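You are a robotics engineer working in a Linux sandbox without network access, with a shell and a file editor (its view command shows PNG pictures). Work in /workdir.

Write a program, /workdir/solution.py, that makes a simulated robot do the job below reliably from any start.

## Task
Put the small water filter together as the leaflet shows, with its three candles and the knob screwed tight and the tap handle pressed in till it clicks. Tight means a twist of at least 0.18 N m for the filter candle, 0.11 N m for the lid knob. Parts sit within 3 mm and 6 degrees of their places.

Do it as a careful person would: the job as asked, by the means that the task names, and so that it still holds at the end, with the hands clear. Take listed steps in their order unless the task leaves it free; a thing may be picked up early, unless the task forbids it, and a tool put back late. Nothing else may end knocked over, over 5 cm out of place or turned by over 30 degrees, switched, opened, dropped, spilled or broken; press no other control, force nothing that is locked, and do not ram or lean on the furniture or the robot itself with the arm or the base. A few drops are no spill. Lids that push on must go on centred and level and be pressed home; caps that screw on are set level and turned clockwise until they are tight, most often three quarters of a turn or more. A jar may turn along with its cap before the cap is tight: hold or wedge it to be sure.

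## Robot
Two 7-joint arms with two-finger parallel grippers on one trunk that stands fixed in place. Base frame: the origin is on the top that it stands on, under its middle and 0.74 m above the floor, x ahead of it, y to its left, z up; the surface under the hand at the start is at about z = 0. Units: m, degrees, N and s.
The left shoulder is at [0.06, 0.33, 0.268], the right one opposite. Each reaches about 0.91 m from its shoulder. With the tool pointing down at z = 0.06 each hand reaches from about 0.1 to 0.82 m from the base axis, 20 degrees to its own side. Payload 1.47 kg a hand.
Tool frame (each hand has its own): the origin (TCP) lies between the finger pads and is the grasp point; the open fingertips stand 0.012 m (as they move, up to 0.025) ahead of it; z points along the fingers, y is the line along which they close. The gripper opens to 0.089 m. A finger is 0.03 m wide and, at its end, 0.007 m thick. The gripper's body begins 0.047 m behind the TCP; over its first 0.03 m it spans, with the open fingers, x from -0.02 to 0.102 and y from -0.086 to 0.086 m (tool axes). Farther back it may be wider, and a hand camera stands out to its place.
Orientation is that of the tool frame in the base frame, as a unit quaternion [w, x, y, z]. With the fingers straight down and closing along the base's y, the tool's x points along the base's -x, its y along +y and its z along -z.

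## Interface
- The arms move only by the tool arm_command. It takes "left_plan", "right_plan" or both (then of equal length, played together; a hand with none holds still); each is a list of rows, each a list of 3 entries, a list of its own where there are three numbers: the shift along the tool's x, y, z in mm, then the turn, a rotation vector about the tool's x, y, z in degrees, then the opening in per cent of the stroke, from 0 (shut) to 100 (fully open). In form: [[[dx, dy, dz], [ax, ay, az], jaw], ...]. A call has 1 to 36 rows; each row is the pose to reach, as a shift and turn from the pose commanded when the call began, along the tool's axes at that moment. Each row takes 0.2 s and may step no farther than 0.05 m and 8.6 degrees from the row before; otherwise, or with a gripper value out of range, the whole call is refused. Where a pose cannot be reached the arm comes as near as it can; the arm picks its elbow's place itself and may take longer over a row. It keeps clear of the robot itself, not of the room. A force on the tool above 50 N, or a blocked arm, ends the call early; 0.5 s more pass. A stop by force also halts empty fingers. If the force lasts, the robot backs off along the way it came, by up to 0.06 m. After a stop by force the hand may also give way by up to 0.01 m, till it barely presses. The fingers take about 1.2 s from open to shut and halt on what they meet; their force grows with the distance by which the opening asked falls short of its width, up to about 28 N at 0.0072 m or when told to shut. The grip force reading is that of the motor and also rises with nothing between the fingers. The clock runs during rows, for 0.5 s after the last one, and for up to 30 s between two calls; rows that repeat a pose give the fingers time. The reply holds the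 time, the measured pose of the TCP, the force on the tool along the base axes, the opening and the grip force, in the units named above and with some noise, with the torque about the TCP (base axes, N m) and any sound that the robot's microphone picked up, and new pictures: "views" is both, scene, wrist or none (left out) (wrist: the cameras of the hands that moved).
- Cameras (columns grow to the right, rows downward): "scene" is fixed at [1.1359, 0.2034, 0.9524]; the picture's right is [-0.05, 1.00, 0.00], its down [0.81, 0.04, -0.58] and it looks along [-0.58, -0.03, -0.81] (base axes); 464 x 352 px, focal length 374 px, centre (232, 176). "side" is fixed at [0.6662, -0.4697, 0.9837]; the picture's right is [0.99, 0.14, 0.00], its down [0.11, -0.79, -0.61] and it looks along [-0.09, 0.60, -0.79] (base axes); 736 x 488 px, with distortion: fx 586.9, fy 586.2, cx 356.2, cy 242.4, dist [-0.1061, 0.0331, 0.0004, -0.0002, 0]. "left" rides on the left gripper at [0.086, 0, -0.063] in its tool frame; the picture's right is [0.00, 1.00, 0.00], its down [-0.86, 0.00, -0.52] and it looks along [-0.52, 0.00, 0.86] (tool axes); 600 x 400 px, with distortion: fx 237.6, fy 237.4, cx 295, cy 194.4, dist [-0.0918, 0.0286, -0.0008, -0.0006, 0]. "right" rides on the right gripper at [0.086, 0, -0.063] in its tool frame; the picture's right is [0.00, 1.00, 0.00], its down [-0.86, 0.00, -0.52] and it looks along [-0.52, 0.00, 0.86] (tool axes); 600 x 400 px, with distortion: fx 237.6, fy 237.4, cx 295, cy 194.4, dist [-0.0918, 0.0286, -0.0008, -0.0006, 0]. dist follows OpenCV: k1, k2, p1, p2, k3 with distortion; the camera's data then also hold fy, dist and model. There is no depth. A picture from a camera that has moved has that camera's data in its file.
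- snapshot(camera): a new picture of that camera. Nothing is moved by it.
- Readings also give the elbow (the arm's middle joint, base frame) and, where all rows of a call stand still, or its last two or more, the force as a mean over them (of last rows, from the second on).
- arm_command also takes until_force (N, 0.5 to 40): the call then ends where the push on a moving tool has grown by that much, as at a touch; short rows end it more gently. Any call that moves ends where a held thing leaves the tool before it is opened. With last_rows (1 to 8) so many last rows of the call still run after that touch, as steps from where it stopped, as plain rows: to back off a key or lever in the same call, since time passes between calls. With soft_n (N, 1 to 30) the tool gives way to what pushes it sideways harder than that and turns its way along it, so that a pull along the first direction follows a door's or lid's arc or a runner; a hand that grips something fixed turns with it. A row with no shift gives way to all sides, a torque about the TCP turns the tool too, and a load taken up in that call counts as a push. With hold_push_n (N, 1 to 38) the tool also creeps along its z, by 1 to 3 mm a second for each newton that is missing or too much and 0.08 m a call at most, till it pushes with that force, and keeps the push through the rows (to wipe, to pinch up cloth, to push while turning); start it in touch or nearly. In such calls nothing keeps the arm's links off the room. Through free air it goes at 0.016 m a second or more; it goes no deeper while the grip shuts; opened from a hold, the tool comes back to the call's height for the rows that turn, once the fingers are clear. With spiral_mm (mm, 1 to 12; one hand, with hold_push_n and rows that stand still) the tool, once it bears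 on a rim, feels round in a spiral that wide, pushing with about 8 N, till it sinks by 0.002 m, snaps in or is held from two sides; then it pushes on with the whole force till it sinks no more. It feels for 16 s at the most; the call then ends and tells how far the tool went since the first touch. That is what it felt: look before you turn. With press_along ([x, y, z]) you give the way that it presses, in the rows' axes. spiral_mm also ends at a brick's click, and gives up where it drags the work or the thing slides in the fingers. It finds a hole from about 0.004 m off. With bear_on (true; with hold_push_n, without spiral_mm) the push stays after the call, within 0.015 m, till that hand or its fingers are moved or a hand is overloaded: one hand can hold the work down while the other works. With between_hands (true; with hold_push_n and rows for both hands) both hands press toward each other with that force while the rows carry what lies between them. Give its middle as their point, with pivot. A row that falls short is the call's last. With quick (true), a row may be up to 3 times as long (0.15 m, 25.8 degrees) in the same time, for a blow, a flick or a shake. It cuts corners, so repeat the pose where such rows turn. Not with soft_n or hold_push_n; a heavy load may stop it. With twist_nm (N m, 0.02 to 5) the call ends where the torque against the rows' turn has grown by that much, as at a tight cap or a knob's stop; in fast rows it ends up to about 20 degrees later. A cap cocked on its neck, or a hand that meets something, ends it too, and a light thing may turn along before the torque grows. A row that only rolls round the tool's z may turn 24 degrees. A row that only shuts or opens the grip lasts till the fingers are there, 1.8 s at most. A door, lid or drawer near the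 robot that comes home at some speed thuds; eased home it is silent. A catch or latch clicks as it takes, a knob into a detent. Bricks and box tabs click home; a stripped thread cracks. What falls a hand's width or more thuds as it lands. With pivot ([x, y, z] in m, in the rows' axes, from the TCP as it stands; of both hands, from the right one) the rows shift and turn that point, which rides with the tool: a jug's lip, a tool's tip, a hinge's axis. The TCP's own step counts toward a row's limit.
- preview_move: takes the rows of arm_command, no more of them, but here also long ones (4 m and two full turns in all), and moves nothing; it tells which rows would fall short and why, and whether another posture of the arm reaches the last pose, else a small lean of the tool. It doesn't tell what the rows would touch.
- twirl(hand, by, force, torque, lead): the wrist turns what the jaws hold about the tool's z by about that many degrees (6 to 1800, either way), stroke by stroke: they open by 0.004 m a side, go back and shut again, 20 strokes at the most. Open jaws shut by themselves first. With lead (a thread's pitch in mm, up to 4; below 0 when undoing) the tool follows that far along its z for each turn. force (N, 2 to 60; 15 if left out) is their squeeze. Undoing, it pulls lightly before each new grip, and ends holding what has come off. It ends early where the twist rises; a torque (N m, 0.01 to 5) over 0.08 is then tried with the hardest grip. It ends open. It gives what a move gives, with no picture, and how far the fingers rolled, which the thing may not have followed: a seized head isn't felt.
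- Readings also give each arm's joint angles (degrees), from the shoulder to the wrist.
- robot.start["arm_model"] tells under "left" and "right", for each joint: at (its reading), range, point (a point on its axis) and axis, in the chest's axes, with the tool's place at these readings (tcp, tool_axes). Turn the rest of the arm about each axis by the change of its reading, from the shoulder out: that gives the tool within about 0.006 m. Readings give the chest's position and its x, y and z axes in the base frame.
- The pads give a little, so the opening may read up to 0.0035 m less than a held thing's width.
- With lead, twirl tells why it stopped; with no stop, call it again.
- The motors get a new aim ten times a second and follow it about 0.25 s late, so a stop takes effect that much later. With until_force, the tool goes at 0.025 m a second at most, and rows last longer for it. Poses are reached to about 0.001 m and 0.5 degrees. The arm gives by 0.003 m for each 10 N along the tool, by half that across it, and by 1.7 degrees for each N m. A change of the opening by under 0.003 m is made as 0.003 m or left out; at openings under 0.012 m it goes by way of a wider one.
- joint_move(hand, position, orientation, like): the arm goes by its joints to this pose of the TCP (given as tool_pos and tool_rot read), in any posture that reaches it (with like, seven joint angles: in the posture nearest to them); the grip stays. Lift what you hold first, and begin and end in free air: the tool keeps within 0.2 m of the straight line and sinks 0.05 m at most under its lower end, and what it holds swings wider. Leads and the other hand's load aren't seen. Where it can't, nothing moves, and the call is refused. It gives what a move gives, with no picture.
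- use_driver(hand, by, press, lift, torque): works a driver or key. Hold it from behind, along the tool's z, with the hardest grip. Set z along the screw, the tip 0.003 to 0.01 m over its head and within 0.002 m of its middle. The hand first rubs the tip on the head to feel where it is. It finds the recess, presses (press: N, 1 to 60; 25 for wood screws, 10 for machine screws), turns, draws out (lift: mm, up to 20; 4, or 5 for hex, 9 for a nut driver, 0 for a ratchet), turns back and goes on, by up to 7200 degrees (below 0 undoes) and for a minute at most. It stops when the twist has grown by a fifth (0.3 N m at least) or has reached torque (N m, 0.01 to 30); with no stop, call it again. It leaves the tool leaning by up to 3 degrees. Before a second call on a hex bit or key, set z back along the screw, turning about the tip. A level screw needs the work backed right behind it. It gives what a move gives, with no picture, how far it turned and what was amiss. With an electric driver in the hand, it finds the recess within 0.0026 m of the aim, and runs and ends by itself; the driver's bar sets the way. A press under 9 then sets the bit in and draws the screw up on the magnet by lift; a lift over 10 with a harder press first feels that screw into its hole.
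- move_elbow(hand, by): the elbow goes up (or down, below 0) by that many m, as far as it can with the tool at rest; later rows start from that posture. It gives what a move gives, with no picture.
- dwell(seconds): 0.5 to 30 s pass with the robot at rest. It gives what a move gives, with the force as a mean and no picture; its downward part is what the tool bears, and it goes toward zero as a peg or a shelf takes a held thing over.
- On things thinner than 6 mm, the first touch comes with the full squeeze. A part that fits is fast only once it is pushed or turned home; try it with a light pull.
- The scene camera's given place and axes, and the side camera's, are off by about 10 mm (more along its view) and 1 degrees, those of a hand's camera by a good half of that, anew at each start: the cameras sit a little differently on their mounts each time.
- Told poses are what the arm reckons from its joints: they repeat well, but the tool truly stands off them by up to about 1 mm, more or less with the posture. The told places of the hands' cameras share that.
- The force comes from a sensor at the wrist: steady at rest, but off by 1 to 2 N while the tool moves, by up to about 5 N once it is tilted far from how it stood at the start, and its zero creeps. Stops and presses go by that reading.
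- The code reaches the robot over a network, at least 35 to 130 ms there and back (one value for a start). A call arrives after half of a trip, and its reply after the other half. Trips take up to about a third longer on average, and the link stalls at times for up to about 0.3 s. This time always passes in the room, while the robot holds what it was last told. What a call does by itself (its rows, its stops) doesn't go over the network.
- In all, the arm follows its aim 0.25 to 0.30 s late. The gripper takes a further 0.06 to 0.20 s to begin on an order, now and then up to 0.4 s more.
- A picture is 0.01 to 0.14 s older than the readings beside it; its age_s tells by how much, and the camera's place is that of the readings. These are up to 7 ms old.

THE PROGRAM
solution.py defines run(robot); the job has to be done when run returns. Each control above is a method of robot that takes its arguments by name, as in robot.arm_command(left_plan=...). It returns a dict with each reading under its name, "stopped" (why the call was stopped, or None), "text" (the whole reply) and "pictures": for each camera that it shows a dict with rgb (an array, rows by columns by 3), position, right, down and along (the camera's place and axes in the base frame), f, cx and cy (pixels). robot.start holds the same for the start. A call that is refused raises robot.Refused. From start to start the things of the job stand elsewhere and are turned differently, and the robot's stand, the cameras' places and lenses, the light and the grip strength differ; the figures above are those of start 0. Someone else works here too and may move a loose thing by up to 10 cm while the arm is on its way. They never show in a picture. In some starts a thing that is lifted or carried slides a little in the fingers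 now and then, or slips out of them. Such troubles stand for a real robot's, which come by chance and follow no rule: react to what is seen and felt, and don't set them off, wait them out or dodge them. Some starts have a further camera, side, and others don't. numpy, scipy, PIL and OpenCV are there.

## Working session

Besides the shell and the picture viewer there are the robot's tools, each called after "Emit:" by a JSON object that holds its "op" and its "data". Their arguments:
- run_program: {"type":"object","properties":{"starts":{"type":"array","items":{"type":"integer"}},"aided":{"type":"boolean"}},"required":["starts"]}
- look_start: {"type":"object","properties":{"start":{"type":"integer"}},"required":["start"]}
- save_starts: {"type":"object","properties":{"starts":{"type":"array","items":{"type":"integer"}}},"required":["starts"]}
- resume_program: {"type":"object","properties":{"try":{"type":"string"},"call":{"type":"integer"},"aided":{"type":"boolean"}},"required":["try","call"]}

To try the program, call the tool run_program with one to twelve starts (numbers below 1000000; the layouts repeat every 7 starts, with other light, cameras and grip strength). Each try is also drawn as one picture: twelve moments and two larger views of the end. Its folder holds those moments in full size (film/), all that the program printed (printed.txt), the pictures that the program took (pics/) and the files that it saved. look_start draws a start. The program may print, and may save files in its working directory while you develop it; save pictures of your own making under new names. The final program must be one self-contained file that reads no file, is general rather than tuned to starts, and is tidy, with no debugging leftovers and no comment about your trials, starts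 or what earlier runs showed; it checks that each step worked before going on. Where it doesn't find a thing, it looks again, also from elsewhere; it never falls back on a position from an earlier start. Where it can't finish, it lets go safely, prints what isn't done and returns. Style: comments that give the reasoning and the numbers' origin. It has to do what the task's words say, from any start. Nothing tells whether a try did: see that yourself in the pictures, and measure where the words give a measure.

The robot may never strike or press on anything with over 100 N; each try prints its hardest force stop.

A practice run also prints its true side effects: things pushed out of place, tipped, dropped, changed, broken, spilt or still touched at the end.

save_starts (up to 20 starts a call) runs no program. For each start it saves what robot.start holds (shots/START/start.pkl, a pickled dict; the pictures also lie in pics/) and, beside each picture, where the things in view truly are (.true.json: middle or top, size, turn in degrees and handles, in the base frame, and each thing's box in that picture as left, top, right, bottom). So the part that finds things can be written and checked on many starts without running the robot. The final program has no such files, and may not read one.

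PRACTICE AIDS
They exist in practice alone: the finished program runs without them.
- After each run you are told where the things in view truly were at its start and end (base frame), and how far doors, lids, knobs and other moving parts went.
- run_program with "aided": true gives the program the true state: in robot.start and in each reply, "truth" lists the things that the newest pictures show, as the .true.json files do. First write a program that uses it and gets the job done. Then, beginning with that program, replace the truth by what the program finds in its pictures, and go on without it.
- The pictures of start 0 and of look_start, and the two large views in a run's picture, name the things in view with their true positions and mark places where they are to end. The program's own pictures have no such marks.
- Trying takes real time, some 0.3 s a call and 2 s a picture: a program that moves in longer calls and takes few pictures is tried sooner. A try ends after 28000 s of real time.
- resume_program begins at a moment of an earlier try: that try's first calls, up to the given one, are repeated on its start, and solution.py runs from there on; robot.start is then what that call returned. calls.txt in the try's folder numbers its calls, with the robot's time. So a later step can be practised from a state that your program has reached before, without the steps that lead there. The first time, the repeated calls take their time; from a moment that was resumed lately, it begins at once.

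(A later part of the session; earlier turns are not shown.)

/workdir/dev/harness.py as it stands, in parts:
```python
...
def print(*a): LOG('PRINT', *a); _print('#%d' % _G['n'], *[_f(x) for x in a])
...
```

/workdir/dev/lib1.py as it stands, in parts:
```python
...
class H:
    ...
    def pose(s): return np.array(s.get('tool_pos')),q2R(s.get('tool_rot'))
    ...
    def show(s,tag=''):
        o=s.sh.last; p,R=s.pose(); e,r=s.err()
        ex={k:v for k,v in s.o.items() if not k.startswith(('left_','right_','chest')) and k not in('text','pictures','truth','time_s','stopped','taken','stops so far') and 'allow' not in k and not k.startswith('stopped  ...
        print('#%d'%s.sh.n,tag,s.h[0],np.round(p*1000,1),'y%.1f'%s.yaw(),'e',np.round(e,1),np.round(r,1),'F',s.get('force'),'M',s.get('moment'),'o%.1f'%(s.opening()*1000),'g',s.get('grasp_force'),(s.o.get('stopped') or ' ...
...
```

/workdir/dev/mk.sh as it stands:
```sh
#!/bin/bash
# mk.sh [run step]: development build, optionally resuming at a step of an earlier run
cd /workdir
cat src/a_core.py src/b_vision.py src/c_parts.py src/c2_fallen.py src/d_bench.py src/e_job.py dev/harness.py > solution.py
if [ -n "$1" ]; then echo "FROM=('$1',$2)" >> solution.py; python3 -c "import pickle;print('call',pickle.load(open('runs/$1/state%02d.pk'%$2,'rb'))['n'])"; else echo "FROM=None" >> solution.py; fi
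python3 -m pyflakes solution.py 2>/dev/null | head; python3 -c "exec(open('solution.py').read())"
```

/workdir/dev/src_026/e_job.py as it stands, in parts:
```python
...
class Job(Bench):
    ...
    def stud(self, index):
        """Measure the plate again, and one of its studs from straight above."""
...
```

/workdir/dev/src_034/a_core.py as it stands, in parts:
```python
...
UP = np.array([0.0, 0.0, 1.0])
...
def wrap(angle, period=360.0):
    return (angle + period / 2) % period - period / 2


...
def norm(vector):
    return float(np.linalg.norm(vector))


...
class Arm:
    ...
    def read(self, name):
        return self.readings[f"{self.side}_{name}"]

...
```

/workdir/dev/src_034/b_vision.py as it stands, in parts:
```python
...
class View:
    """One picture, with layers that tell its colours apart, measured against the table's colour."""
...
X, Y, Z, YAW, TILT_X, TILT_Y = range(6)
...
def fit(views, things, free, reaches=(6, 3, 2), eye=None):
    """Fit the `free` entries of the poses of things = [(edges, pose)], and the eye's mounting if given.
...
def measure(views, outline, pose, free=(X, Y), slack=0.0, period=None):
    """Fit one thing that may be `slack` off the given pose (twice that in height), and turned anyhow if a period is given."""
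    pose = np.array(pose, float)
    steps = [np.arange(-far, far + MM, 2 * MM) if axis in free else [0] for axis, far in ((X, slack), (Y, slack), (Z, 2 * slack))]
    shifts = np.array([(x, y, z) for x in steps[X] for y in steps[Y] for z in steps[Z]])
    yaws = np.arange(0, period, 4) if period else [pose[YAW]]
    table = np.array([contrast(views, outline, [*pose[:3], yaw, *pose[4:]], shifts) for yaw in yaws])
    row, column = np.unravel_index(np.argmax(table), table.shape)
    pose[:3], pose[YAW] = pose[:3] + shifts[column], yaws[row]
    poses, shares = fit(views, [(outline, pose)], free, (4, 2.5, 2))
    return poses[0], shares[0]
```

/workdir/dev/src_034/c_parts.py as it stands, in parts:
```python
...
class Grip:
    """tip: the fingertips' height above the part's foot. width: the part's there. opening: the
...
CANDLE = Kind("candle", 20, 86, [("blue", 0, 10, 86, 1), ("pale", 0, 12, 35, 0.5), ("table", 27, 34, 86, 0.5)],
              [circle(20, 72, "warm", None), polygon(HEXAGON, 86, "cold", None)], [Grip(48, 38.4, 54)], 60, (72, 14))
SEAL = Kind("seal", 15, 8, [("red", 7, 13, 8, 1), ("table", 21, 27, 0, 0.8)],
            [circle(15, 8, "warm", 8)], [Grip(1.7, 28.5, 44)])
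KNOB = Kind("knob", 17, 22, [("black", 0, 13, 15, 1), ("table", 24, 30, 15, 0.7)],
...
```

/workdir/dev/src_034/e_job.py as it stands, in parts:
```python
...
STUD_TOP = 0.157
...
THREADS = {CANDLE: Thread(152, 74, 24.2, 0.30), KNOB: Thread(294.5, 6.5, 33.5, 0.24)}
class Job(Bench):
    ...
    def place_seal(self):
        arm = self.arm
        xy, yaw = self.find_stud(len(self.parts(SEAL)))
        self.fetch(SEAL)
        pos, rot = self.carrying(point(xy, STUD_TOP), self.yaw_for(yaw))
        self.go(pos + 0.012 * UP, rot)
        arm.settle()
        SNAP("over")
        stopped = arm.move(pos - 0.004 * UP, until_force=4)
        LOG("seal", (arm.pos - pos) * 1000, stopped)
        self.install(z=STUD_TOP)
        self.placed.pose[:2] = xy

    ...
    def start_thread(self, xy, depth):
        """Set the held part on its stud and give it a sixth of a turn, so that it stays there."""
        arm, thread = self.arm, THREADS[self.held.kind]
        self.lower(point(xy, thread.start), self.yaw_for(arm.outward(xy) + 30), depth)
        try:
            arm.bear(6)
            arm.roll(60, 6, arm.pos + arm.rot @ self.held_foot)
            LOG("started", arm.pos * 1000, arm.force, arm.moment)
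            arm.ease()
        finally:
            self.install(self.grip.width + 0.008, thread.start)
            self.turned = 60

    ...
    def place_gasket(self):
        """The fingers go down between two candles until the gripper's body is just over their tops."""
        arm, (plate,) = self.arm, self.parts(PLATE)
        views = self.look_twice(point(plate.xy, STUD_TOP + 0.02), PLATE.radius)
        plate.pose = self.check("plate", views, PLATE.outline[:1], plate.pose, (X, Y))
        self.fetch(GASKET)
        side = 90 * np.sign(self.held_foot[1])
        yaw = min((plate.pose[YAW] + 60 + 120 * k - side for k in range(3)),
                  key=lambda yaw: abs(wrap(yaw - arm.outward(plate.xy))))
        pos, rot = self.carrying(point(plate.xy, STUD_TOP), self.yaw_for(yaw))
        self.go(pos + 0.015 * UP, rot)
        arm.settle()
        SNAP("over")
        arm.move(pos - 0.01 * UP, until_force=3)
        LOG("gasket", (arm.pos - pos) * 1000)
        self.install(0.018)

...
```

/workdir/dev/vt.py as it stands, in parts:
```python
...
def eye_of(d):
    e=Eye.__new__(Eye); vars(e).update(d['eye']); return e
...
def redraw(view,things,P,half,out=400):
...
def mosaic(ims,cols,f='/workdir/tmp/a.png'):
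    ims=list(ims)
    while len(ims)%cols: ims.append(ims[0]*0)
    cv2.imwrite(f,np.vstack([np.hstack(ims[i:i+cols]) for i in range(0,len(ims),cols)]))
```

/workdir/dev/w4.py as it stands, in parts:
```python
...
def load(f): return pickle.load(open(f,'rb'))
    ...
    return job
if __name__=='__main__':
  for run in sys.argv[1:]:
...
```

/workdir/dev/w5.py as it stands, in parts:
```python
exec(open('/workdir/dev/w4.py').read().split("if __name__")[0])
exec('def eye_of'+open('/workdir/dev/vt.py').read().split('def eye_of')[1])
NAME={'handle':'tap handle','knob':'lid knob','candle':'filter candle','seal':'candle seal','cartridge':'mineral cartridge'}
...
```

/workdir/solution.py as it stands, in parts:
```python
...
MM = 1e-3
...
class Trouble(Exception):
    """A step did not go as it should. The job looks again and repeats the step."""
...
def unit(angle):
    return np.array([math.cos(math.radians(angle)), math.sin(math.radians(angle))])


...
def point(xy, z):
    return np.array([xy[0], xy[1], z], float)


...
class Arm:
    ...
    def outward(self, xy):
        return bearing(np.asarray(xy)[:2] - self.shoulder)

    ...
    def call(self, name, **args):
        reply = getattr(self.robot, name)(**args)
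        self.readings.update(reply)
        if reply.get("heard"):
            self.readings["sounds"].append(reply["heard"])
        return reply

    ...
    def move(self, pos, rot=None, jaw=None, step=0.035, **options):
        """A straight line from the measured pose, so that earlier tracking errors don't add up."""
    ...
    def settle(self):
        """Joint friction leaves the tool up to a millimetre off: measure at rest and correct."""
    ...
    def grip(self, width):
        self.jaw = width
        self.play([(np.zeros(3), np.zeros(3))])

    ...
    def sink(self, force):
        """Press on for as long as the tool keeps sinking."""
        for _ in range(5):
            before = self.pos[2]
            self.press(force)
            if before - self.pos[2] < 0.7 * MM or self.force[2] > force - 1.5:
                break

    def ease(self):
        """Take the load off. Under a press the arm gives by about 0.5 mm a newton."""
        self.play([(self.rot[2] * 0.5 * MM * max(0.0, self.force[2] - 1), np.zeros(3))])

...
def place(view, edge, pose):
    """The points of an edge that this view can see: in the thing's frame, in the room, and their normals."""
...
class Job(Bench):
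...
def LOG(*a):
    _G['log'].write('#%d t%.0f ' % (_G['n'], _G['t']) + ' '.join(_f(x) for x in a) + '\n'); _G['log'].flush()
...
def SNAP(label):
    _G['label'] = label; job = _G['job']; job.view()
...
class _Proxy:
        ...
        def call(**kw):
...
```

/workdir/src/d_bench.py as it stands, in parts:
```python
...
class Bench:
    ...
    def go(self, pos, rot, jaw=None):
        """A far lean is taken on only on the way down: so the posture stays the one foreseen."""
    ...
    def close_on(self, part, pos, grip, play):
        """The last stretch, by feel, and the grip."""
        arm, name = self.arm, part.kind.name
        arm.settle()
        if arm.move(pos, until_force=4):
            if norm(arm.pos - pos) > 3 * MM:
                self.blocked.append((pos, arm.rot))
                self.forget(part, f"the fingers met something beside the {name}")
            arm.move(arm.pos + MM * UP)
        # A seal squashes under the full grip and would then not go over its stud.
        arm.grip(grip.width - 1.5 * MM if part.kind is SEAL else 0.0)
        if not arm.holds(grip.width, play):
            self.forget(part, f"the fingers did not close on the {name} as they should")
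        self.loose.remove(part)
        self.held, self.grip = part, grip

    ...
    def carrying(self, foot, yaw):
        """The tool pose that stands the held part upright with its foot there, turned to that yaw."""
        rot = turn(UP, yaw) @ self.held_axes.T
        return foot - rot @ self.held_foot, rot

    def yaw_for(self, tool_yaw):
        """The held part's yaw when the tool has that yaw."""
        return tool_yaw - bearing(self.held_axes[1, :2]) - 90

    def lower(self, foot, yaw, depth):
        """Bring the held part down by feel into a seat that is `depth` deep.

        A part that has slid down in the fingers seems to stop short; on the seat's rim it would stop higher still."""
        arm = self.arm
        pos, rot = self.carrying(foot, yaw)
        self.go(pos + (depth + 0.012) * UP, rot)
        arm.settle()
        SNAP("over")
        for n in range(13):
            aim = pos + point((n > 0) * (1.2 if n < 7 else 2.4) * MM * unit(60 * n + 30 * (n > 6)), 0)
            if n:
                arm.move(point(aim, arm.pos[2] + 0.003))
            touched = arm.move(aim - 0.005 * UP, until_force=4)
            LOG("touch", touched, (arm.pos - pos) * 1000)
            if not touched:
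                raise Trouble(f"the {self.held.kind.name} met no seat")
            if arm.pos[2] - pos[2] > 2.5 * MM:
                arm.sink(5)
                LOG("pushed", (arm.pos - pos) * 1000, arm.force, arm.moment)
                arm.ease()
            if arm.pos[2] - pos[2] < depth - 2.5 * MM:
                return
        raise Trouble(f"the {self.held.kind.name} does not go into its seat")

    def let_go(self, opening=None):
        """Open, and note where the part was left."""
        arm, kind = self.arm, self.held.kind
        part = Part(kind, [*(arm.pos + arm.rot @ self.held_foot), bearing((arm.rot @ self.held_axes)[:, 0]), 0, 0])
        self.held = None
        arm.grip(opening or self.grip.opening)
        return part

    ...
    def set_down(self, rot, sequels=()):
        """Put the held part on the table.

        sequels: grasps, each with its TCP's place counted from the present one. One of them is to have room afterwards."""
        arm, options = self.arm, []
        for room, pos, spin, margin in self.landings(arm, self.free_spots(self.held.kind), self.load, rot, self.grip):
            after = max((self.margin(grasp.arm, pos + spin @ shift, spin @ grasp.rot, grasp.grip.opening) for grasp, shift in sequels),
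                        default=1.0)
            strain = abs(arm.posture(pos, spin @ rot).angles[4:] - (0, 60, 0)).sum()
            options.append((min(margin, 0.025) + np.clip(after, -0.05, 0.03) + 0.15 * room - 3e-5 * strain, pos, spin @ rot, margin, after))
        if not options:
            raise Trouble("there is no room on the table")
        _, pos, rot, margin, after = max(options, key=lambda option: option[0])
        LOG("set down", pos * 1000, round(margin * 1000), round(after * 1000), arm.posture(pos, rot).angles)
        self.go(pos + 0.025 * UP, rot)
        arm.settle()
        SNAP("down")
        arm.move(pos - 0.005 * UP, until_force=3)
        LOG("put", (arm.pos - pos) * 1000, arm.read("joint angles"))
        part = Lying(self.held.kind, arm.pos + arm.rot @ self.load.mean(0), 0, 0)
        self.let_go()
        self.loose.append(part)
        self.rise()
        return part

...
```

```bash
cd /workdir; python3 - <<'E'
import re,glob
for r in sorted(glob.glob('runs/028_start*')+glob.glob('runs/031_start*')+glob.glob('runs/034_start*')):
    L=open(r+'/log.txt').read().split('\n'); M={int(l.split()[0][1:]):l for l in open(r+'/moves.txt')}
    for l in L:
        if ' pick seal' in l:
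            n=int(l.split()[0][1:]); out=[]
            for k in range(n+1,n+20):
                if k in M:
                    o,g=re.search(r' o([\d.]+) g([\d.]+)',M[k]).groups()
                    if float(o)<40 or out: out.append(f'{o}/{float(g):.0f}')
                    if len(out)>8: break
            print(r[5:],n,' '.join(out))
E
```

```text
028_start1 218 28.8/4 28.8/4 28.8/4 28.8/4 28.8/4 28.8/4 28.8/4 28.8/4 28.8/4
028_start1 264 28.8/4 28.8/5 28.8/4 28.8/4 28.8/4 28.8/4 28.8/4 28.8/4 28.8/4
028_start1 307 28.8/4 28.8/4 28.8/4 28.8/5 28.8/4 28.8/4 28.8/4 28.8/5 28.8/4
028_start6 254 28.5/2 28.5/4 28.5/3 28.5/3 28.5/3 28.5/3 28.5/3 28.5/3 28.5/3
028_start6 299 28.8/4 28.8/3 28.8/3 28.8/3 28.8/2 28.8/3 28.8/3 28.8/3 28.8/3
028_start6 345 28.5/5 28.5/4 28.5/5 28.5/4 28.5/5 28.5/5 28.5/4 28.5/5 28.5/4
028_start7 416 28.0/2 28.0/2 28.0/2 28.0/2 28.0/2 28.0/2 28.0/2 28.0/2 28.0/2
028_start7 462 28.8/4 28.8/4 28.8/3 28.8/3 28.8/3 28.8/3 28.8/4 28.8/4 28.8/4
028_start7 504 28.5/5 28.5/4 28.5/4 28.5/4 28.5/4 28.5/4 28.5/4 28.5/4 28.5/4
031_start14 224 28.1/2 28.1/2 28.1/2 28.1/2 28.1/2 28.1/2 28.1/2 28.1/2 28.1/2
031_start14 272 26.6/0 26.6/0 26.6/0 26.6/0 26.6/0 26.6/0 26.6/0 26.6/0 26.6/0
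031_start14 321 28.5/3 28.5/4 28.5/4 28.5/4 28.5/3 28.5/3 28.5/4 28.5/3 28.5/4
031_start14 384 28.1/2 28.5/2 28.1/2 28.1/3 28.1/2 28.1/2 28.1/2 28.1/2 28.1/2
031_start17 226 28.8/3 28.8/3 28.8/4 28.8/3 28.8/3 28.8/4 28.8/3 28.8/3 28.8/4
031_start17 272 28.0/3 28.0/2 28.0/3 28.0/2 28.0/2 28.0/2 28.0/2 28.0/2 28.0/2
031_start17 319 28.8/3 28.8/3 28.8/4 28.8/4 28.8/3 28.8/4 28.8/3 28.8/4 28.8/3
031_start18 222 28.9/4 28.9/4 28.9/3 28.9/4 28.9/4 28.9/4 28.9/3 28.9/3 28.9/3
031_start18 269 28.1/3 28.5/4 28.5/4 28.5/4 28.5/4 28.5/4 28.5/3 28.5/3 28.1/3
031_start18 314 28.5/3 28.9/3 28.5/3 28.5/3 28.5/3 28.5/3 28.5/3 28.5/3 28.5/3
034_start20 220 28.4/3 28.4/3 28.4/3 28.4/2 28.4/3 28.4/3 28.4/3 28.4/3 28.4/3
034_start20 270 28.4/2 27.9/4 27.9/4 27.9/4 27.9/3 27.9/4 27.9/4 27.9/4 27.9/4
034_start20 319 28.8/5 28.8/4 28.8/5 28.8/5 28.8/5 28.8/5 28.8/5 28.8/5 28.8/6
034_start21 220 28.4/2 28.4/4 28.4/4 28.4/4 28.4/4 28.4/4 28.4/4 28.4/4 28.4/4
034_start21 270 28.0/4 28.0/5 28.0/4 28.0/5 28.0/5 28.0/4 28.0/5 28.0/5 28.0/5
034_start21 319 28.0/10 28.4/5 28.4/5 28.4/5 28.4/5 28.4/4 28.4/4 28.4/4 28.4/5
034_start22 220 28.9/4 28.9/4 28.9/4 28.9/4 28.9/4 28.9/4 28.9/4 28.9/4 28.9/4
034_start22 269 28.9/4 28.9/5 28.9/4 28.9/5 28.9/5 28.9/5 28.9/4 28.9/4 28.9/5
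034_start22 319 28.5/6 28.5/6 28.5/6 28.5/6 28.5/6 28.5/6 28.5/6 28.5/6 28.5/6
034_start23 226 28.8/3 28.8/4 28.8/4 28.8/4 28.8/3 28.8/3 28.8/3 28.8/4 28.8/3
034_start23 276 28.5/4 28.5/4 28.5/4 28.5/4 28.5/4 28.5/4 28.5/4 28.5/4 28.5/4
034_start23 326 28.8/3 28.8/3 28.8/3 28.8/3 28.8/3 28.8/3 28.8/3 28.8/3 28.8/3
034_start26 217 26.1/20 34.7/0 32.3/0 24.8/19 26.7/0 26.7/0 26.7/0 26.7/0 26.7/0
034_start26 271 28.4/3 28.4/4 28.4/3 28.4/3 28.4/4 28.4/3 28.4/4 28.4/4 28.4/3
034_start26 319 27.7/11 37.0/0 27.7/0 27.1/0 27.1/0 27.1/0 27.1/0 27.1/0 27.1/0
034_start26 392 28.7/5 28.7/5 28.7/5 28.7/5 28.7/5 28.7/4 28.7/5 28.7/5 28.7/5
034_start26 461 27.1/0 27.1/0 27.1/0 27.1/0 27.1/0 27.1/0 27.1/0 27.1/0 27.1/0
034_start26 530 28.7/5 28.4/4 28.4/4 28.4/5 28.4/4 28.4/5 28.4/5 28.4/5 28.4/5
```

```bash
cd /workdir; grep -B2 -A2 "left the tool" runs/02[6-9]*/moves.txt runs/031*/moves.txt runs/034*/moves.txt | sed 's/ F\[.*j7 [-0-9.]*//; s/runs.//; s/.moves.txt//; s/stopped in//' | cut -c1-140
```

```text
026_start2-#252 t344.7 arm_command l {'until_force': 4} [612.1  94.   26.4] o44.4 g0.1  
026_start2-#253 t345.9 arm_command l  [612.1  94.   26.6] o27.2 g8.4  
026_start2:#255 t347.0 arm_command l  [611.   94.5  91.3] o27.2 g0.0  row 3 (left hand): the held thing left the tool 
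026_start2-#257 t348.2 arm_command l  [611.1  94.5  91.3] o50.0 g0.1  
026_start2-#258 t350.4 arm_command l  [611.6  93.8 314.9] o50.0 g0.0  
--
026_start2-#326 t446.9 arm_command l  [668.7  44.6  43. ] o44.4 g0.0  
026_start2-#327 t448.1 arm_command l {'until_force': 4} [668.3  44.7  26.3] o44.4 g0.0  
026_start2:#328 t450.1 arm_command l  [668.4  44.5  26.8] o28.0 g3.3  row 1 (left hand): the held thing left the tool 
026_start2-#330 t451.4 arm_command l  [668.6  44.8  26.6] o49.6 g0.1  
026_start2-#331 t452.8 arm_command l  [667.4  44.9 136.5] o49.6 g0.0  
--
027_start4-#309 t415.9 arm_command l  [459.2  95.7 191.7] o16.4 g0.0  
027_start4-#310 t418.1 arm_command l {'until_force': 24} [459.6  96.  171.5] o11.6 g12.0  row 1 (left hand): UF 
027_start4:#311 t419.0 arm_command l  [458.2  95.3 208.5] o16.0 g0.1  row 2 (left hand): the held thing left the tool 
027_start4-#312 t420.0 dwell l  [458.1  95.3 208.4] o16.0 g0.0  
027_start4-#314 t421.5 arm_command l  [458.1  95.3 208.4] o50.1 g0.0  
--
027_start5-#297 t420.8 arm_command l  [438.9  79.6 196.4] o28.1 g2.7  
027_start5-#298 t421.9 dwell l  [439.   79.6 196.4] o28.1 g1.9  
027_start5:#300 t423.5 arm_command l {'until_force': 4} [439.4  79.5 182.8] o27.5 g1.5  row 1 (left hand): the held thing left the tool 
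027_start5-#301 t424.8 arm_command l  [439.4  79.5 182.8] o43.6 g0.0  
027_start5-#302 t426.0 arm_command l  [442.6  82.5 202.2] o43.6 g0.2  
--
028_start7-#283 t393.8 arm_command l  [588.5 429.3  94.4] o14.0 g28.2  
028_start7-#284 t394.8 dwell l  [588.6 429.3  94.4] o14.0 g27.6  
028_start7:#286 t396.4 arm_command l  [587.4 429.1 246.9] o0.0 g22.7  row 5 (left hand): the held thing left the tool 
028_start7-#287 t397.4 dwell l  [587.4 429.1 246.9] o0.0 g22.5  
028_start7-#289 t398.6 dwell l  [587.4 429.  246.8] o0.0 g22.9  
--
034_start26-#225 t306.6 dwell l  [598.1 110.   26.2] o34.7 g0.1  
034_start26-#227 t307.7 dwell l  [598.1 110.   26.3] o32.3 g0.0  
034_start26:#228 t308.9 arm_command l  [598.2 110.   52.5] o24.8 g19.1  row 1 (left hand): the held thing left the tool 
034_start26-#229 t310.0 dwell l  [598.1 110.2  52.2] o26.7 g0.0  
034_start26-#231 t311.4 dwell l  [598.1 110.2  52.2] o26.7 g0.0  
--
034_start26-#326 t440.1 arm_command l  [646.  -30.9  26.3] o27.7 g10.6  
034_start26-#327 t441.1 dwell l  [646.  -30.9  26.3] o37.0 g0.3  
034_start26:#329 t443.1 arm_command l  [646.5 -30.8 135.7] o27.7 g0.1  row 4 (left hand): the held thing left the tool thud
034_start26-#330 t444.2 dwell l  [646.5 -30.9 135.8] o27.1 g0.1  
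034_start26-#332 t445.3 dwell l  [646.5 -30.9 135.7] o27.1 g0.1  
```

```bash
cd /workdir; cat > dev/e17.py <<'E'

class _Done(Exception): pass
def _close(job, part, pos, grip, play):
    arm = job.arm; arm.settle(); arm.move(pos, until_force=4)
    for jaw in (27, 25, 23, 21, 0):
        out = []
        for k in range(10):
            s = ''
            try: arm.grip(jaw * MM)
            except Trouble as e: s = '!'
            a = '%.1f/%.0f' % (arm.opening * 1000, arm.read('grasp_force'))
            try: arm.call('dwell', seconds=.8)
            except Trouble as e: s += '?'
            out.append(s + a + '>%.1f/%.0f' % (arm.opening * 1000, arm.read('grasp_force')))
            try: arm.grip(.044)
            except Trouble as e: out[-1] += '#'
            if abs(arm.opening - .044) > .002: arm.call('dwell', seconds=2)
        print(jaw, ' '.join(out))
    raise _Done()
Job.close_on = _close
E
dev/mk.sh 034_start26 4; cat dev/e17.py >> solution.py
```

```text
call 209
```

Emit:
{"op": "resume_program", "data": {"try": "034_start26", "call": 209, "aided": true}}

```text
start 26: the program ran to its end; ended at 519 s after 165 calls; force stops 0; side effects: none; picture: runs/035_start26/film.png
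truly, at the start (base frame, m): small filter tank middle [0.44, 0.051, 0.068], turned 68.0 degrees; mineral cartridge middle [0.644, 0.496, 0.049], turned 159.0 degrees; candle plate middle [0.619, 0.286, 0.017], turned 135.0 degrees; candle seal middle [0.614, 0.008, 0.004], turned 43.0 degrees; candle seal middle [0.598, 0.11, 0.004], turned -32.0 degrees; candle seal middle [0.647, -0.031, 0.004], turned 116.0 degrees; large gasket middle [0.137, 0.069, 0.029], turned -30.0 degrees; upper chamber middle [0.325, -0.125, 0.058], turned -49.0 degrees; strainer middle [0.137, 0.069, 0.012], turned -30.0 degrees; small filter lid middle [0.743, 0.141, 0.022], turned -135.0 degrees; tap handle middle [0.515, 0.169, 0.018], turned -58.0 degrees; filter candle middle [0.738, 0.442, 0.043], turned 130.0 degrees; filter candle middle [0.561, 0.418, 0.043], turned 160.0 degrees; filter candle middle [0.386, 0.255, 0.043], turned -78.0 degrees; lid knob middle [0.562, 0.202, 0.011], turned -45.0 degrees; water filter leaflet middle [0.402, 0.496, 0.133], turned 42.0 degrees
truly, at the end (base frame, m): small filter tank middle [0.44, 0.051, 0.068], turned 68.0 degrees; mineral cartridge middle [0.413, 0.061, 0.073], turned 122.0 degrees; candle plate middle [0.414, 0.062, 0.144], turned 71.0 degrees; candle seal middle [0.614, 0.008, 0.004], turned 43.0 degrees; candle seal middle [0.6, 0.109, 0.004], turned -32.0 degrees; candle seal middle [0.647, -0.031, 0.004], turned 116.0 degrees; large gasket middle [0.137, 0.069, 0.029], turned -30.0 degrees; upper chamber middle [0.325, -0.125, 0.058], turned -49.0 degrees; strainer middle [0.137, 0.069, 0.012], turned -30.0 degrees; small filter lid middle [0.743, 0.141, 0.022], turned -135.0 degrees; tap handle middle [0.523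, 0.018, 0.064], turned -111.0 degrees; filter candle middle [0.738, 0.442, 0.043], turned 130.0 degrees; filter candle middle [0.561, 0.418, 0.043], turned 160.0 degrees; filter candle middle [0.386, 0.255, 0.043], turned -78.0 degrees; lid knob middle [0.562, 0.202, 0.011], turned -45.0 degrees; water filter leaflet middle [0.402, 0.496, 0.133], turned 42.0 degrees
#254 27 28.4/7>28.7/5 28.4/6>28.4/7 28.7/5>28.7/5 28.7/5>28.7/5 28.4/7>28.4/6 28.4/6>28.4/6 28.4/7>28.4/6 28.4/7>28.4/6 28.4/7>28.7/5 28.4/7>28.4/6
#284 25 27.7/10>27.7/10 27.7/9>27.7/9 27.7/9>27.7/9 27.7/10>27.7/9 27.7/9>27.7/9 27.7/9>27.7/9 27.7/9>27.7/9 27.7/11>27.7/11 27.7/10>27.7/9 27.7/11>27.7/10
#314 23 26.7/14>26.7/14 26.7/15>26.7/14 26.7/14>26.7/13 26.7/14>26.7/14 26.7/14>26.7/15 26.7/14>26.7/14 26.7/15>26.7/15 26.7/14>26.7/14 26.7/14>26.7/14 26.7/1
#344 21 26.1/17>26.4/17 26.1/18>26.1/18 26.4/17>26.4/17 25.7/15>26.1/17 26.4/17>26.4/17 26.1/16>26.1/18 25.7/16>26.1/18 26.4/17>26.4/17 26.4/17>26.4/17 26.4/1
#374 0 24.8/28>24.8/28 24.8/28>24.8/28 24.8/28>24.8/28 24.8/28>24.8/28 24.8/28>24.8/28 24.8/28>24.8/28 24.8/28>24.8/28 24.8/28>24.8/28 24.8/28>24.8/28 24.8/2
EXC    step()
    ~~~~^^
  File "solution.py", line 1781, in step
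    place()
    ~~~~~^^
  File "solution.py", line 1581, in place_seal
    self.fetch(SEAL)
    ~~~~~~~~~~^^^^^^
  File "solution.py", line 1415, in fetch
    self.pick(self.make_ready(part))
    ~~~~~~~~~^^^^^^^^^^^^^^^^^^^^^^^
  File "solution.py", line 1205, in pick
    self.close_on(part, pos, grip, 2.5 * MM)
    ~~~~~~~~~~~~~^^^^^^^^^^^^^^^^^^^^^^^^^^^
  File "solution.py", line 1910, in _close
    raise _Done()
<run_path>._Done

end at 374 519.1 real 274
```

```bash
cd /workdir; grep -h "pick candle\|check candle" runs/03[14]*/log.txt | awk '{print $3,$5}' | sort | uniq -c | sort -k2,2 -k3,3n | awk '{printf "%s %s x%s; ", $2,$3,$1}'; echo; cat dev/mos.py; cat dev/vt.py | head -30; ls runs/034_start20 | sed -n 60,90p | tr '\n' ' '
```

```text
check 0.57 x1; check 0.58 x1; check 0.71 x1; check 0.72 x1; check 0.75 x2; check 0.78 x1; check 0.79 x2; check 0.82 x1; check 0.83 x1; check 0.86 x4; check 0.88 x1; check 0.89 x1; check 0.93 x1; check 0.94 x1; check 0.96 x1; check 0.97 x1; check 1 x29; pick 0.5 x1; pick 0.6875 x1; pick 1 x21; 
import sys,cv2,numpy as np,pickle
def proj(pic,P):
    P=np.asarray(P,float)-pic['position']; x=P@pic['right']/(P@pic['along']); y=P@pic['down']/(P@pic['along'])
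    k1,k2,p1,p2,k3=pic.get('dist',np.zeros(5)); r=x*x+y*y; g=1+k1*r+k2*r*r+k3*r**3
    return np.stack([pic['cx']+pic['f']*(x*g+2*p1*x*y+p2*(r+2*x*x)),pic['cy']+pic.get('fy',pic['f'])*(y*g+p1*(r+2*y*y)+2*p2*x*y)],-1)
def crop(path,P,half,out=600,gain=1.3,rot=False):
    pic=pickle.load(open(path+'.pkl','rb'))['pic']; u,v=proj(pic,P)
    s=out/(2*half); M=np.array([[s,0,out/2-s*u],[0,s,out/2-s*v]])
    im=cv2.warpAffine(pic['rgb'][...,::-1],M,(out,out),flags=cv2.INTER_CUBIC)
    im=np.clip(255*(im/255.)**0.8*gain,0,255).astype('uint8')
    if rot: im=np.ascontiguousarray(im[::-1,::-1])
    cv2.putText(im,path.split('/')[-1],(5,18),0,0.6,(0,255,255),1)
    return im
def save(ims,cols,path='/workdir/tmp/a.png'):
    ims=list(ims)
    while len(ims)%cols: ims.append(np.zeros_like(ims[0]))
    cv2.imwrite(path,np.vstack([np.hstack(ims[i:i+cols]) for i in range(0,len(ims),cols)]))
import glob,pickle,time,sys,os
exec(''.join(open(f'/workdir/src/{n}.py').read() for n in ('a_core','b_vision','c_parts')))
np.set_printoptions(precision=2,suppress=True,linewidth=200)
def load(f): return pickle.load(open(f,'rb'))
def eye_of(d):
    e=Eye.__new__(Eye); vars(e).update(d['eye']); return e
def getview(run,n,eye=None):
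    d=load(glob.glob(f'/workdir/runs/{run}/{n:04d}_*.pkl')[0]); v=View(d['pic'],eye or eye_of(d)); v.d=d; return v
def state_eye(run,k=1): return eye_of(load(f'/workdir/runs/{run}/state{k:02d}.pk'))
def survey_views(run):
    e=state_eye(run); return [View(load(f)['pic'],e) for f in sorted(glob.glob(f'/workdir/runs/{run}/*_00.pkl'))]
def truth(d):
    T={}
    for f in glob.glob(f'/workdir/runs/{d}/*_00.pkl'):
        for t in load(f)['truth'] or []: T[(t['name'],tuple(t['centre']))]=t
    return list(T.values())
def redraw(view,things,P,half,out=400):
    u=view.project(np.array(P,float)); s=out/(2*half); M=np.array([[s,0,out/2-s*u[0]],[0,s,out/2-s*u[1]]])
    im=cv2.warpAffine(view.picture['rgb'][...,::-1],M,(out,out),flags=cv2.INTER_CUBIC); im=np.clip(255*(im/255.)**0.8*1.2,0,255).astype('uint8')
    for outline,pose in things:
        for e in outline:
            pts,at,g,n=trace(view,e,np.array(pose,float),2*MM)
            for q in at*s+M[:,2]: cv2.circle(im,(int(q[0]*16),int(q[1]*16)),28,(255,0,255),-1,cv2.LINE_AA,4)
            _,w,_=place(view,e,np.array(pose,float))
            for q in view.project(w)*s+M[:,2]: cv2.circle(im,(int(q[0]*16),int(q[1]*16)),16,(0,255,255),-1,cv2.LINE_AA,4)
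    return im
def mosaic(ims,cols,f='/workdir/tmp/a.png'):
    ims=list(ims)
    while len(ims)%cols: ims.append(ims[0]*0)
    cv2.imwrite(f,np.vstack([np.hstack(ims[i:i+cols]) for i in range(0,len(ims),cols)]))
0412_07.pkl 0415_07.pkl 0418_07.pkl 0421_07.pkl 0424_07.pkl 0427_07.pkl 0430_07.pkl 0433_07.pkl 0436_07.pkl 0488_08.pkl 0493_08.pkl 0502_08held.pkl 0510_08over.pkl 0519_08.pkl 0571_09.pkl 0576_09.pkl 0585_09held.pkl 0594_09over.pkl 0603_09.pkl 0652_10.pkl 0656_10.pkl 0659_10.pkl 0662_11.pkl 0667_11.pkl 0672_11.pkl 0681_11held.pkl 0689_11over.pkl 0696_11.pkl 0701_11.pkl 0706_12.pkl 0715_12held.pkl 
```

```bash
cd /workdir; cat > dev/w7.py <<'E'
exec(open('/workdir/dev/w4.py').read().split("if __name__")[0])
exec('def eye_of'+open('/workdir/dev/vt.py').read().split('def eye_of')[1])
def hexcases():
    out=[]
    for run in sorted(glob.glob('/workdir/runs/03[14]_*')):
        for l in open(run+'/log.txt'):
            w=l.split()
            if len(w)>4 and w[2] in('pick','check') and w[3]=='candle':
                n=int(w[0][1:]); f=glob.glob(f'{run}/{n:04d}_*.pkl')[0]
                if '_10' in f.split('/')[-1]: continue
                d=load(f); v=View(d['pic'],eye_of(d))
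                T=[t for t in d['truth'] if t['name']=='filter candle' and (w[2]=='pick')==(t['centre'][2]<.1)]
                want=v.tool_pos[:2]+v.tool_rot[:2,0]*.074
                t=min(T,key=lambda t:norm(np.array(t['centre'][:2])-want))
                out.append((run.split('/')[-1],n,w[2],float(w[4]),v,t))
    return out
if __name__=='__main__':
    C=sorted(hexcases(),key=lambda c:c[3]); ims=[]
    for run,n,k,s,v,t in C[:7]+C[-1:]:
        c=np.array(t['centre']); ims.append(redraw(v,[],c+UP*.043,45,300)); cv2.putText(ims[-1],f'{run} {n} {k} {s}',(3,15),0,.5,(0,255,255))
    mosaic(ims,4); print(len(C))
E
python3 dev/w7.py
```

```text
46
```

View /workdir/tmp/a.png

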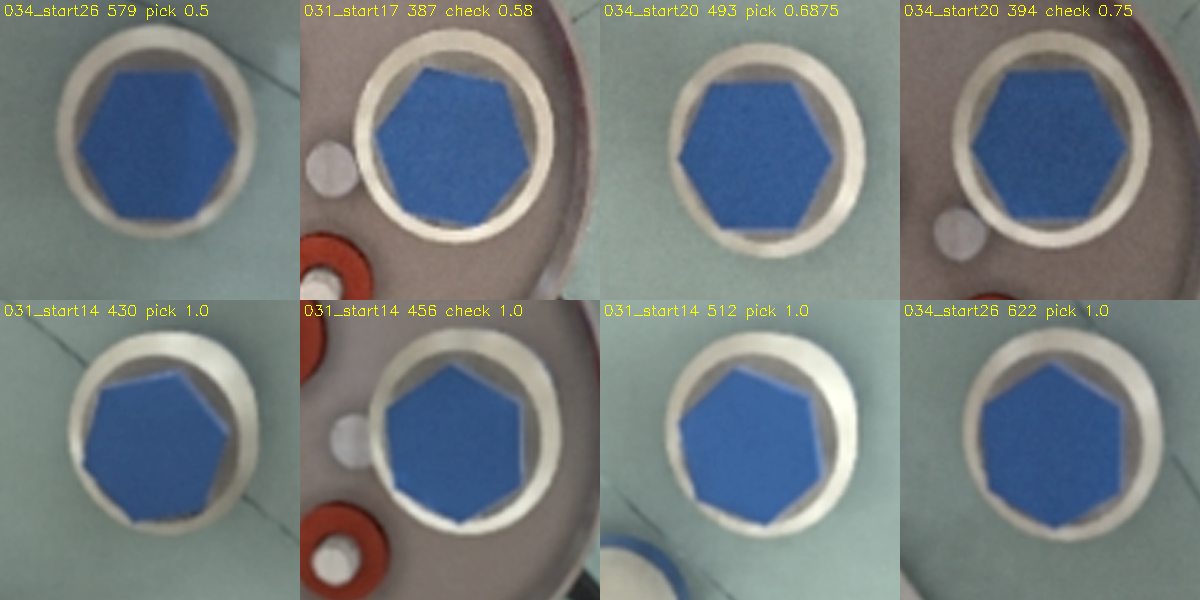

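```bash
cd /workdir; python3 - <<'E'
s=open('src/b_vision.py').read()
old=s[s.index("    pose[:3], pose[YAW] = pose[:3] + shifts[column], yaws[row]"):]
new='''    pose[:3], pose[YAW] = pose[:3] + shifts[column], yaws[row]
    # The coarse search hardly tells a hexagon's corners from its flats: the fit is begun at other yaws too.
    fits = [fit(views, [(outline, pose + extra * np.eye(6)[YAW])], free, (4, 2.5, 2))
            for extra in ((0, period / 3, -period / 3) if period else (0,))]
    poses, shares = max(fits, key=lambda found: found[1][0])
    return poses[0], shares[0]
'''
open('src/b_vision.py','w').write(s.replace(old,new))
E
cat > tmp/t.py <<'E'
exec(open('/workdir/dev/w7.py').read().split("if __name__")[0])
rng=np.random.default_rng(0); R=[]; t0=time.time()
for run,n,k,s,v,t in hexcases():
    c=np.array(t['centre'])
    for rep in range(2):
        p,sh=measure([v],CANDLE.outline if k=='pick' else CANDLE.outline[-1:],[*(c[:2]+rng.normal(0,.0015,2)),c[2]-.043,0,0,0],(X,Y,YAW),6*MM,60)
        R.append((sh,abs(wrap(p[YAW]-t['yaw'],60)),norm(p[:2]-c[:2])*1000))
R=np.array(R); print(R.min(0),R.max(0),np.median(R,0),time.time()-t0,len(R)); print(R[np.argsort(R[:,0])[:5]])
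E
python3 tmp/t.py
```

```text
Traceback (most recent call last):
  File "/workdir/tmp/t.py", line 1, in <module>
    exec(open('/workdir/dev/w7.py').read().split("if __name__")[0])
    ~~~~^^^^^^^^^^^^^^^^^^^^^^^^^^^^^^^^^^^^^^^^^^^^^^^^^^^^^^^^^^^
  File "<string>", line 1
    exec(open('/workdir/dev/w4.py').read().split("
                                                 ^
SyntaxError: unterminated string literal (detected at line 1)
```

```bash
cd /workdir; sed -i '1s/.*/exec(open("\/workdir\/dev\/w7.py").read().split("\\nif __name__")[0])/' tmp/t.py; python3 tmp/t.py
```

```text
[1.  0.  0.2] [1.  6.1 2.3] [1.  0.3 0.7] 14.246593236923218 92
[[1.  1.3 0.7]
 [1.  1.4 0.7]
 [1.  0.5 1. ]
 [1.  0.4 1. ]
 [1.  0.3 0.3]]
```

```bash
cd /workdir; sed -i 's/print(R\[np.argsort(R\[:,0\])\[:5\]\])/print(R[np.argsort(-R[:,1])[:6]], R[np.argsort(-R[:,2])[:6]])/' tmp/t.py; python3 tmp/t.py; python3 - <<'E'
s=open('/workdir/src/b_vision.py').read()
s=s.replace('''    fits = [fit(views, [(outline, pose + extra * np.eye(6)[YAW])], free, (4, 2.5, 2))
            for extra in ((0, period / 3, -period / 3) if period else (0,))]
    poses, shares = max(fits, key=lambda found: found[1][0])
''','''    fits = [fit(views, [(outline, pose + extra * np.eye(6)[YAW])], free, (4, 2.5))
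            for extra in ((0, period / 3, -period / 3) if period else (0,))]
    poses, _ = max(fits, key=lambda found: found[1][0])
    poses, shares = fit(views, [(outline, poses[0])], free, (2, 2))
''')
open('/workdir/src/b_vision.py','w').write(s)
E
python3 tmp/t.py
```

```text
[1.  0.  0.2] [1.  6.1 2.3] [1.  0.3 0.7] 13.234504461288452 92
[[1.  6.1 1.6]
 [1.  2.5 0.9]
 [1.  1.5 0.4]
 [1.  1.4 0.7]
 [1.  1.3 0.7]
 [1.  0.9 1.2]] [[1.  0.1 2.3]
 [1.  0.2 2.3]
 [1.  0.7 1.7]
 [1.  6.1 1.6]
 [1.  0.5 1.4]
 [1.  0.5 1.4]]
[1.  0.  0.2] [1.  1.3 2.3] [1.  0.3 0.7] 9.626015901565552 92
[[1.  1.3 0.7]
 [1.  1.3 0.7]
 [1.  0.9 1.2]
 [1.  0.9 1.2]
 [1.  0.7 1.1]
 [1.  0.7 1.1]] [[1.  0.1 2.3]
 [1.  0.1 2.3]
 [1.  0.7 1.7]
 [1.  0.7 1.7]
 [1.  0.5 1.4]
 [1.  0.5 1.4]]
```

```bash
cd /workdir; python3 - <<'E'
import re
def sub(f,old,new):
    s=open(f).read(); assert s.count(old)==1,(f,old,s.count(old)); open(f,'w').write(s.replace(old,new))
B,J,C='src/d_bench.py','src/e_job.py','src/c_parts.py'
sub(C,'[Grip(1.7, 28.5, 44)]','[Grip(1.7, 26.7, 44)]')
sub(B,'''        # A seal squashes under the full grip and would then not go over its stud.
        arm.grip(grip.width - 1.5 * MM if part.kind is SEAL else 0.0)
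''','''        # A seal is held with half the force, which keeps it nearly round.
        arm.grip(grip.width - 3.7 * MM if part.kind is SEAL else 0.0)
''')
s=open(B).read()
a=s.index('    def lower(self, foot, yaw, depth):'); b=s.index('    def let_go(self')
s=s[:a]+'''    def hover(self, foot, yaw, height):
        """Carry the held part to that height above a place. Returns the TCP's place with the part down there."""
        pos, rot = self.carrying(foot, yaw)
        self.go(pos + height * UP, rot)
        self.arm.settle()
        SNAP("over")
        return pos

    def feel_in(self, pos, short):
        """Go down by feel. Where the part stops more than `short` too high, try again a little aside."""
        arm = self.arm
        for n in range(13):
            aim = pos + point((n > 0) * (1.2 if n < 7 else 2.4) * MM * unit(60 * n + 30 * (n > 6)), 0)
            if n:
                arm.move(point(aim, arm.pos[2] + 0.003))
            touched = arm.move(aim - 0.005 * UP, until_force=4)
            LOG("touch", touched, (arm.pos - pos) * 1000)
            if not touched:
                raise Trouble(f"the {self.held.kind.name} met no seat")
            if arm.pos[2] - pos[2] > 2.5 * MM:
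                arm.sink(5)
                LOG("pushed", (arm.pos - pos) * 1000, arm.force, arm.moment)
                arm.ease()
            if arm.pos[2] - pos[2] < short:
                return
        raise Trouble(f"the {self.held.kind.name} does not go into its seat")

    def lower(self, foot, yaw, depth):
        """Bring the held part down into a seat that is `depth` deep.

        A part that has slid in the fingers seems to stop short, by up to some 7 mm. Whether that is all is seen afterwards."""
        self.feel_in(self.hover(foot, yaw, depth + 0.014), max(depth - 2.5 * MM, 7.5 * MM))

'''+s[b:]
open(B,'w').write(s)
sub(B,'self.go(pos + 0.025 * UP, rot)','self.go(pos + 0.04 * UP, rot)')
sub(J,'''        pos, rot = self.carrying(point(xy, STUD_TOP), self.yaw_for(yaw))
        self.go(pos + 0.012 * UP, rot)
        arm.settle()
        SNAP("over")
        stopped =''','''        pos = self.hover(point(xy, STUD_TOP), self.yaw_for(yaw), 0.012)
        stopped =''')
sub(J,'''        pos, rot = self.carrying(point(plate.xy, STUD_TOP), self.yaw_for(yaw))
        self.go(pos + 0.015 * UP, rot)
        arm.settle()
        SNAP("over")
''','''        pos = self.hover(point(plate.xy, STUD_TOP), self.yaw_for(yaw), 0.015)
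''')
sub(J,'''        """Set the held part on its stud and give it a sixth of a turn, so that it stays there."""
        arm, thread = self.arm, THREADS[self.held.kind]
        self.lower(point(xy, thread.start), self.yaw_for(arm.outward(xy) + 30), depth)
''','''        """Set the held part `depth` deep on its stud and give it a sixth of a turn, so that it stays there.

        It may have slid in the fingers by as much as that depth, and the thread takes hold at once.
        So its foot is first felt on the stud's top, 6 mm off centre and away from its neighbours."""
        arm, thread, tool_yaw = self.arm, THREADS[self.held.kind], self.arm.outward(xy) + 30
        yaw, aside = self.yaw_for(tool_yaw), 0.006 * unit(tool_yaw + 90)
        aside *= math.copysign(1, aside @ (xy - self.tank.xy))
        pos = self.hover(point(xy + aside, thread.start + depth), yaw, 0.013)
        if not arm.move(pos - 0.004 * UP, until_force=3):
            raise Trouble("the stud was not felt")
        slid = max(0.0, arm.pos[2] - pos[2]) * arm.rot[2]
        LOG("gauged", (arm.pos - pos) * 1000)
        self.held_foot, self.load = self.held_foot - slid, self.load - slid
        arm.move(arm.pos + 0.005 * UP)
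        pos, rot = self.carrying(point(xy, thread.start), yaw)
        arm.move(pos + (depth + 0.005) * UP, rot)
        arm.settle()
        self.feel_in(pos, depth / 2)
''')
E
dev/mk.sh; cat dev/drop3.py >> solution.py; echo "SEED=1; DROPS={HANDLE:.5,CARTRIDGE:.3,PLATE:.3,SEAL:.3,CANDLE:.6,GASKET:.3,CHAMBER:.3,STRAINER:.3,LID:.3,KNOB:.5}" >> solution.py
```

```text
(no output)
```

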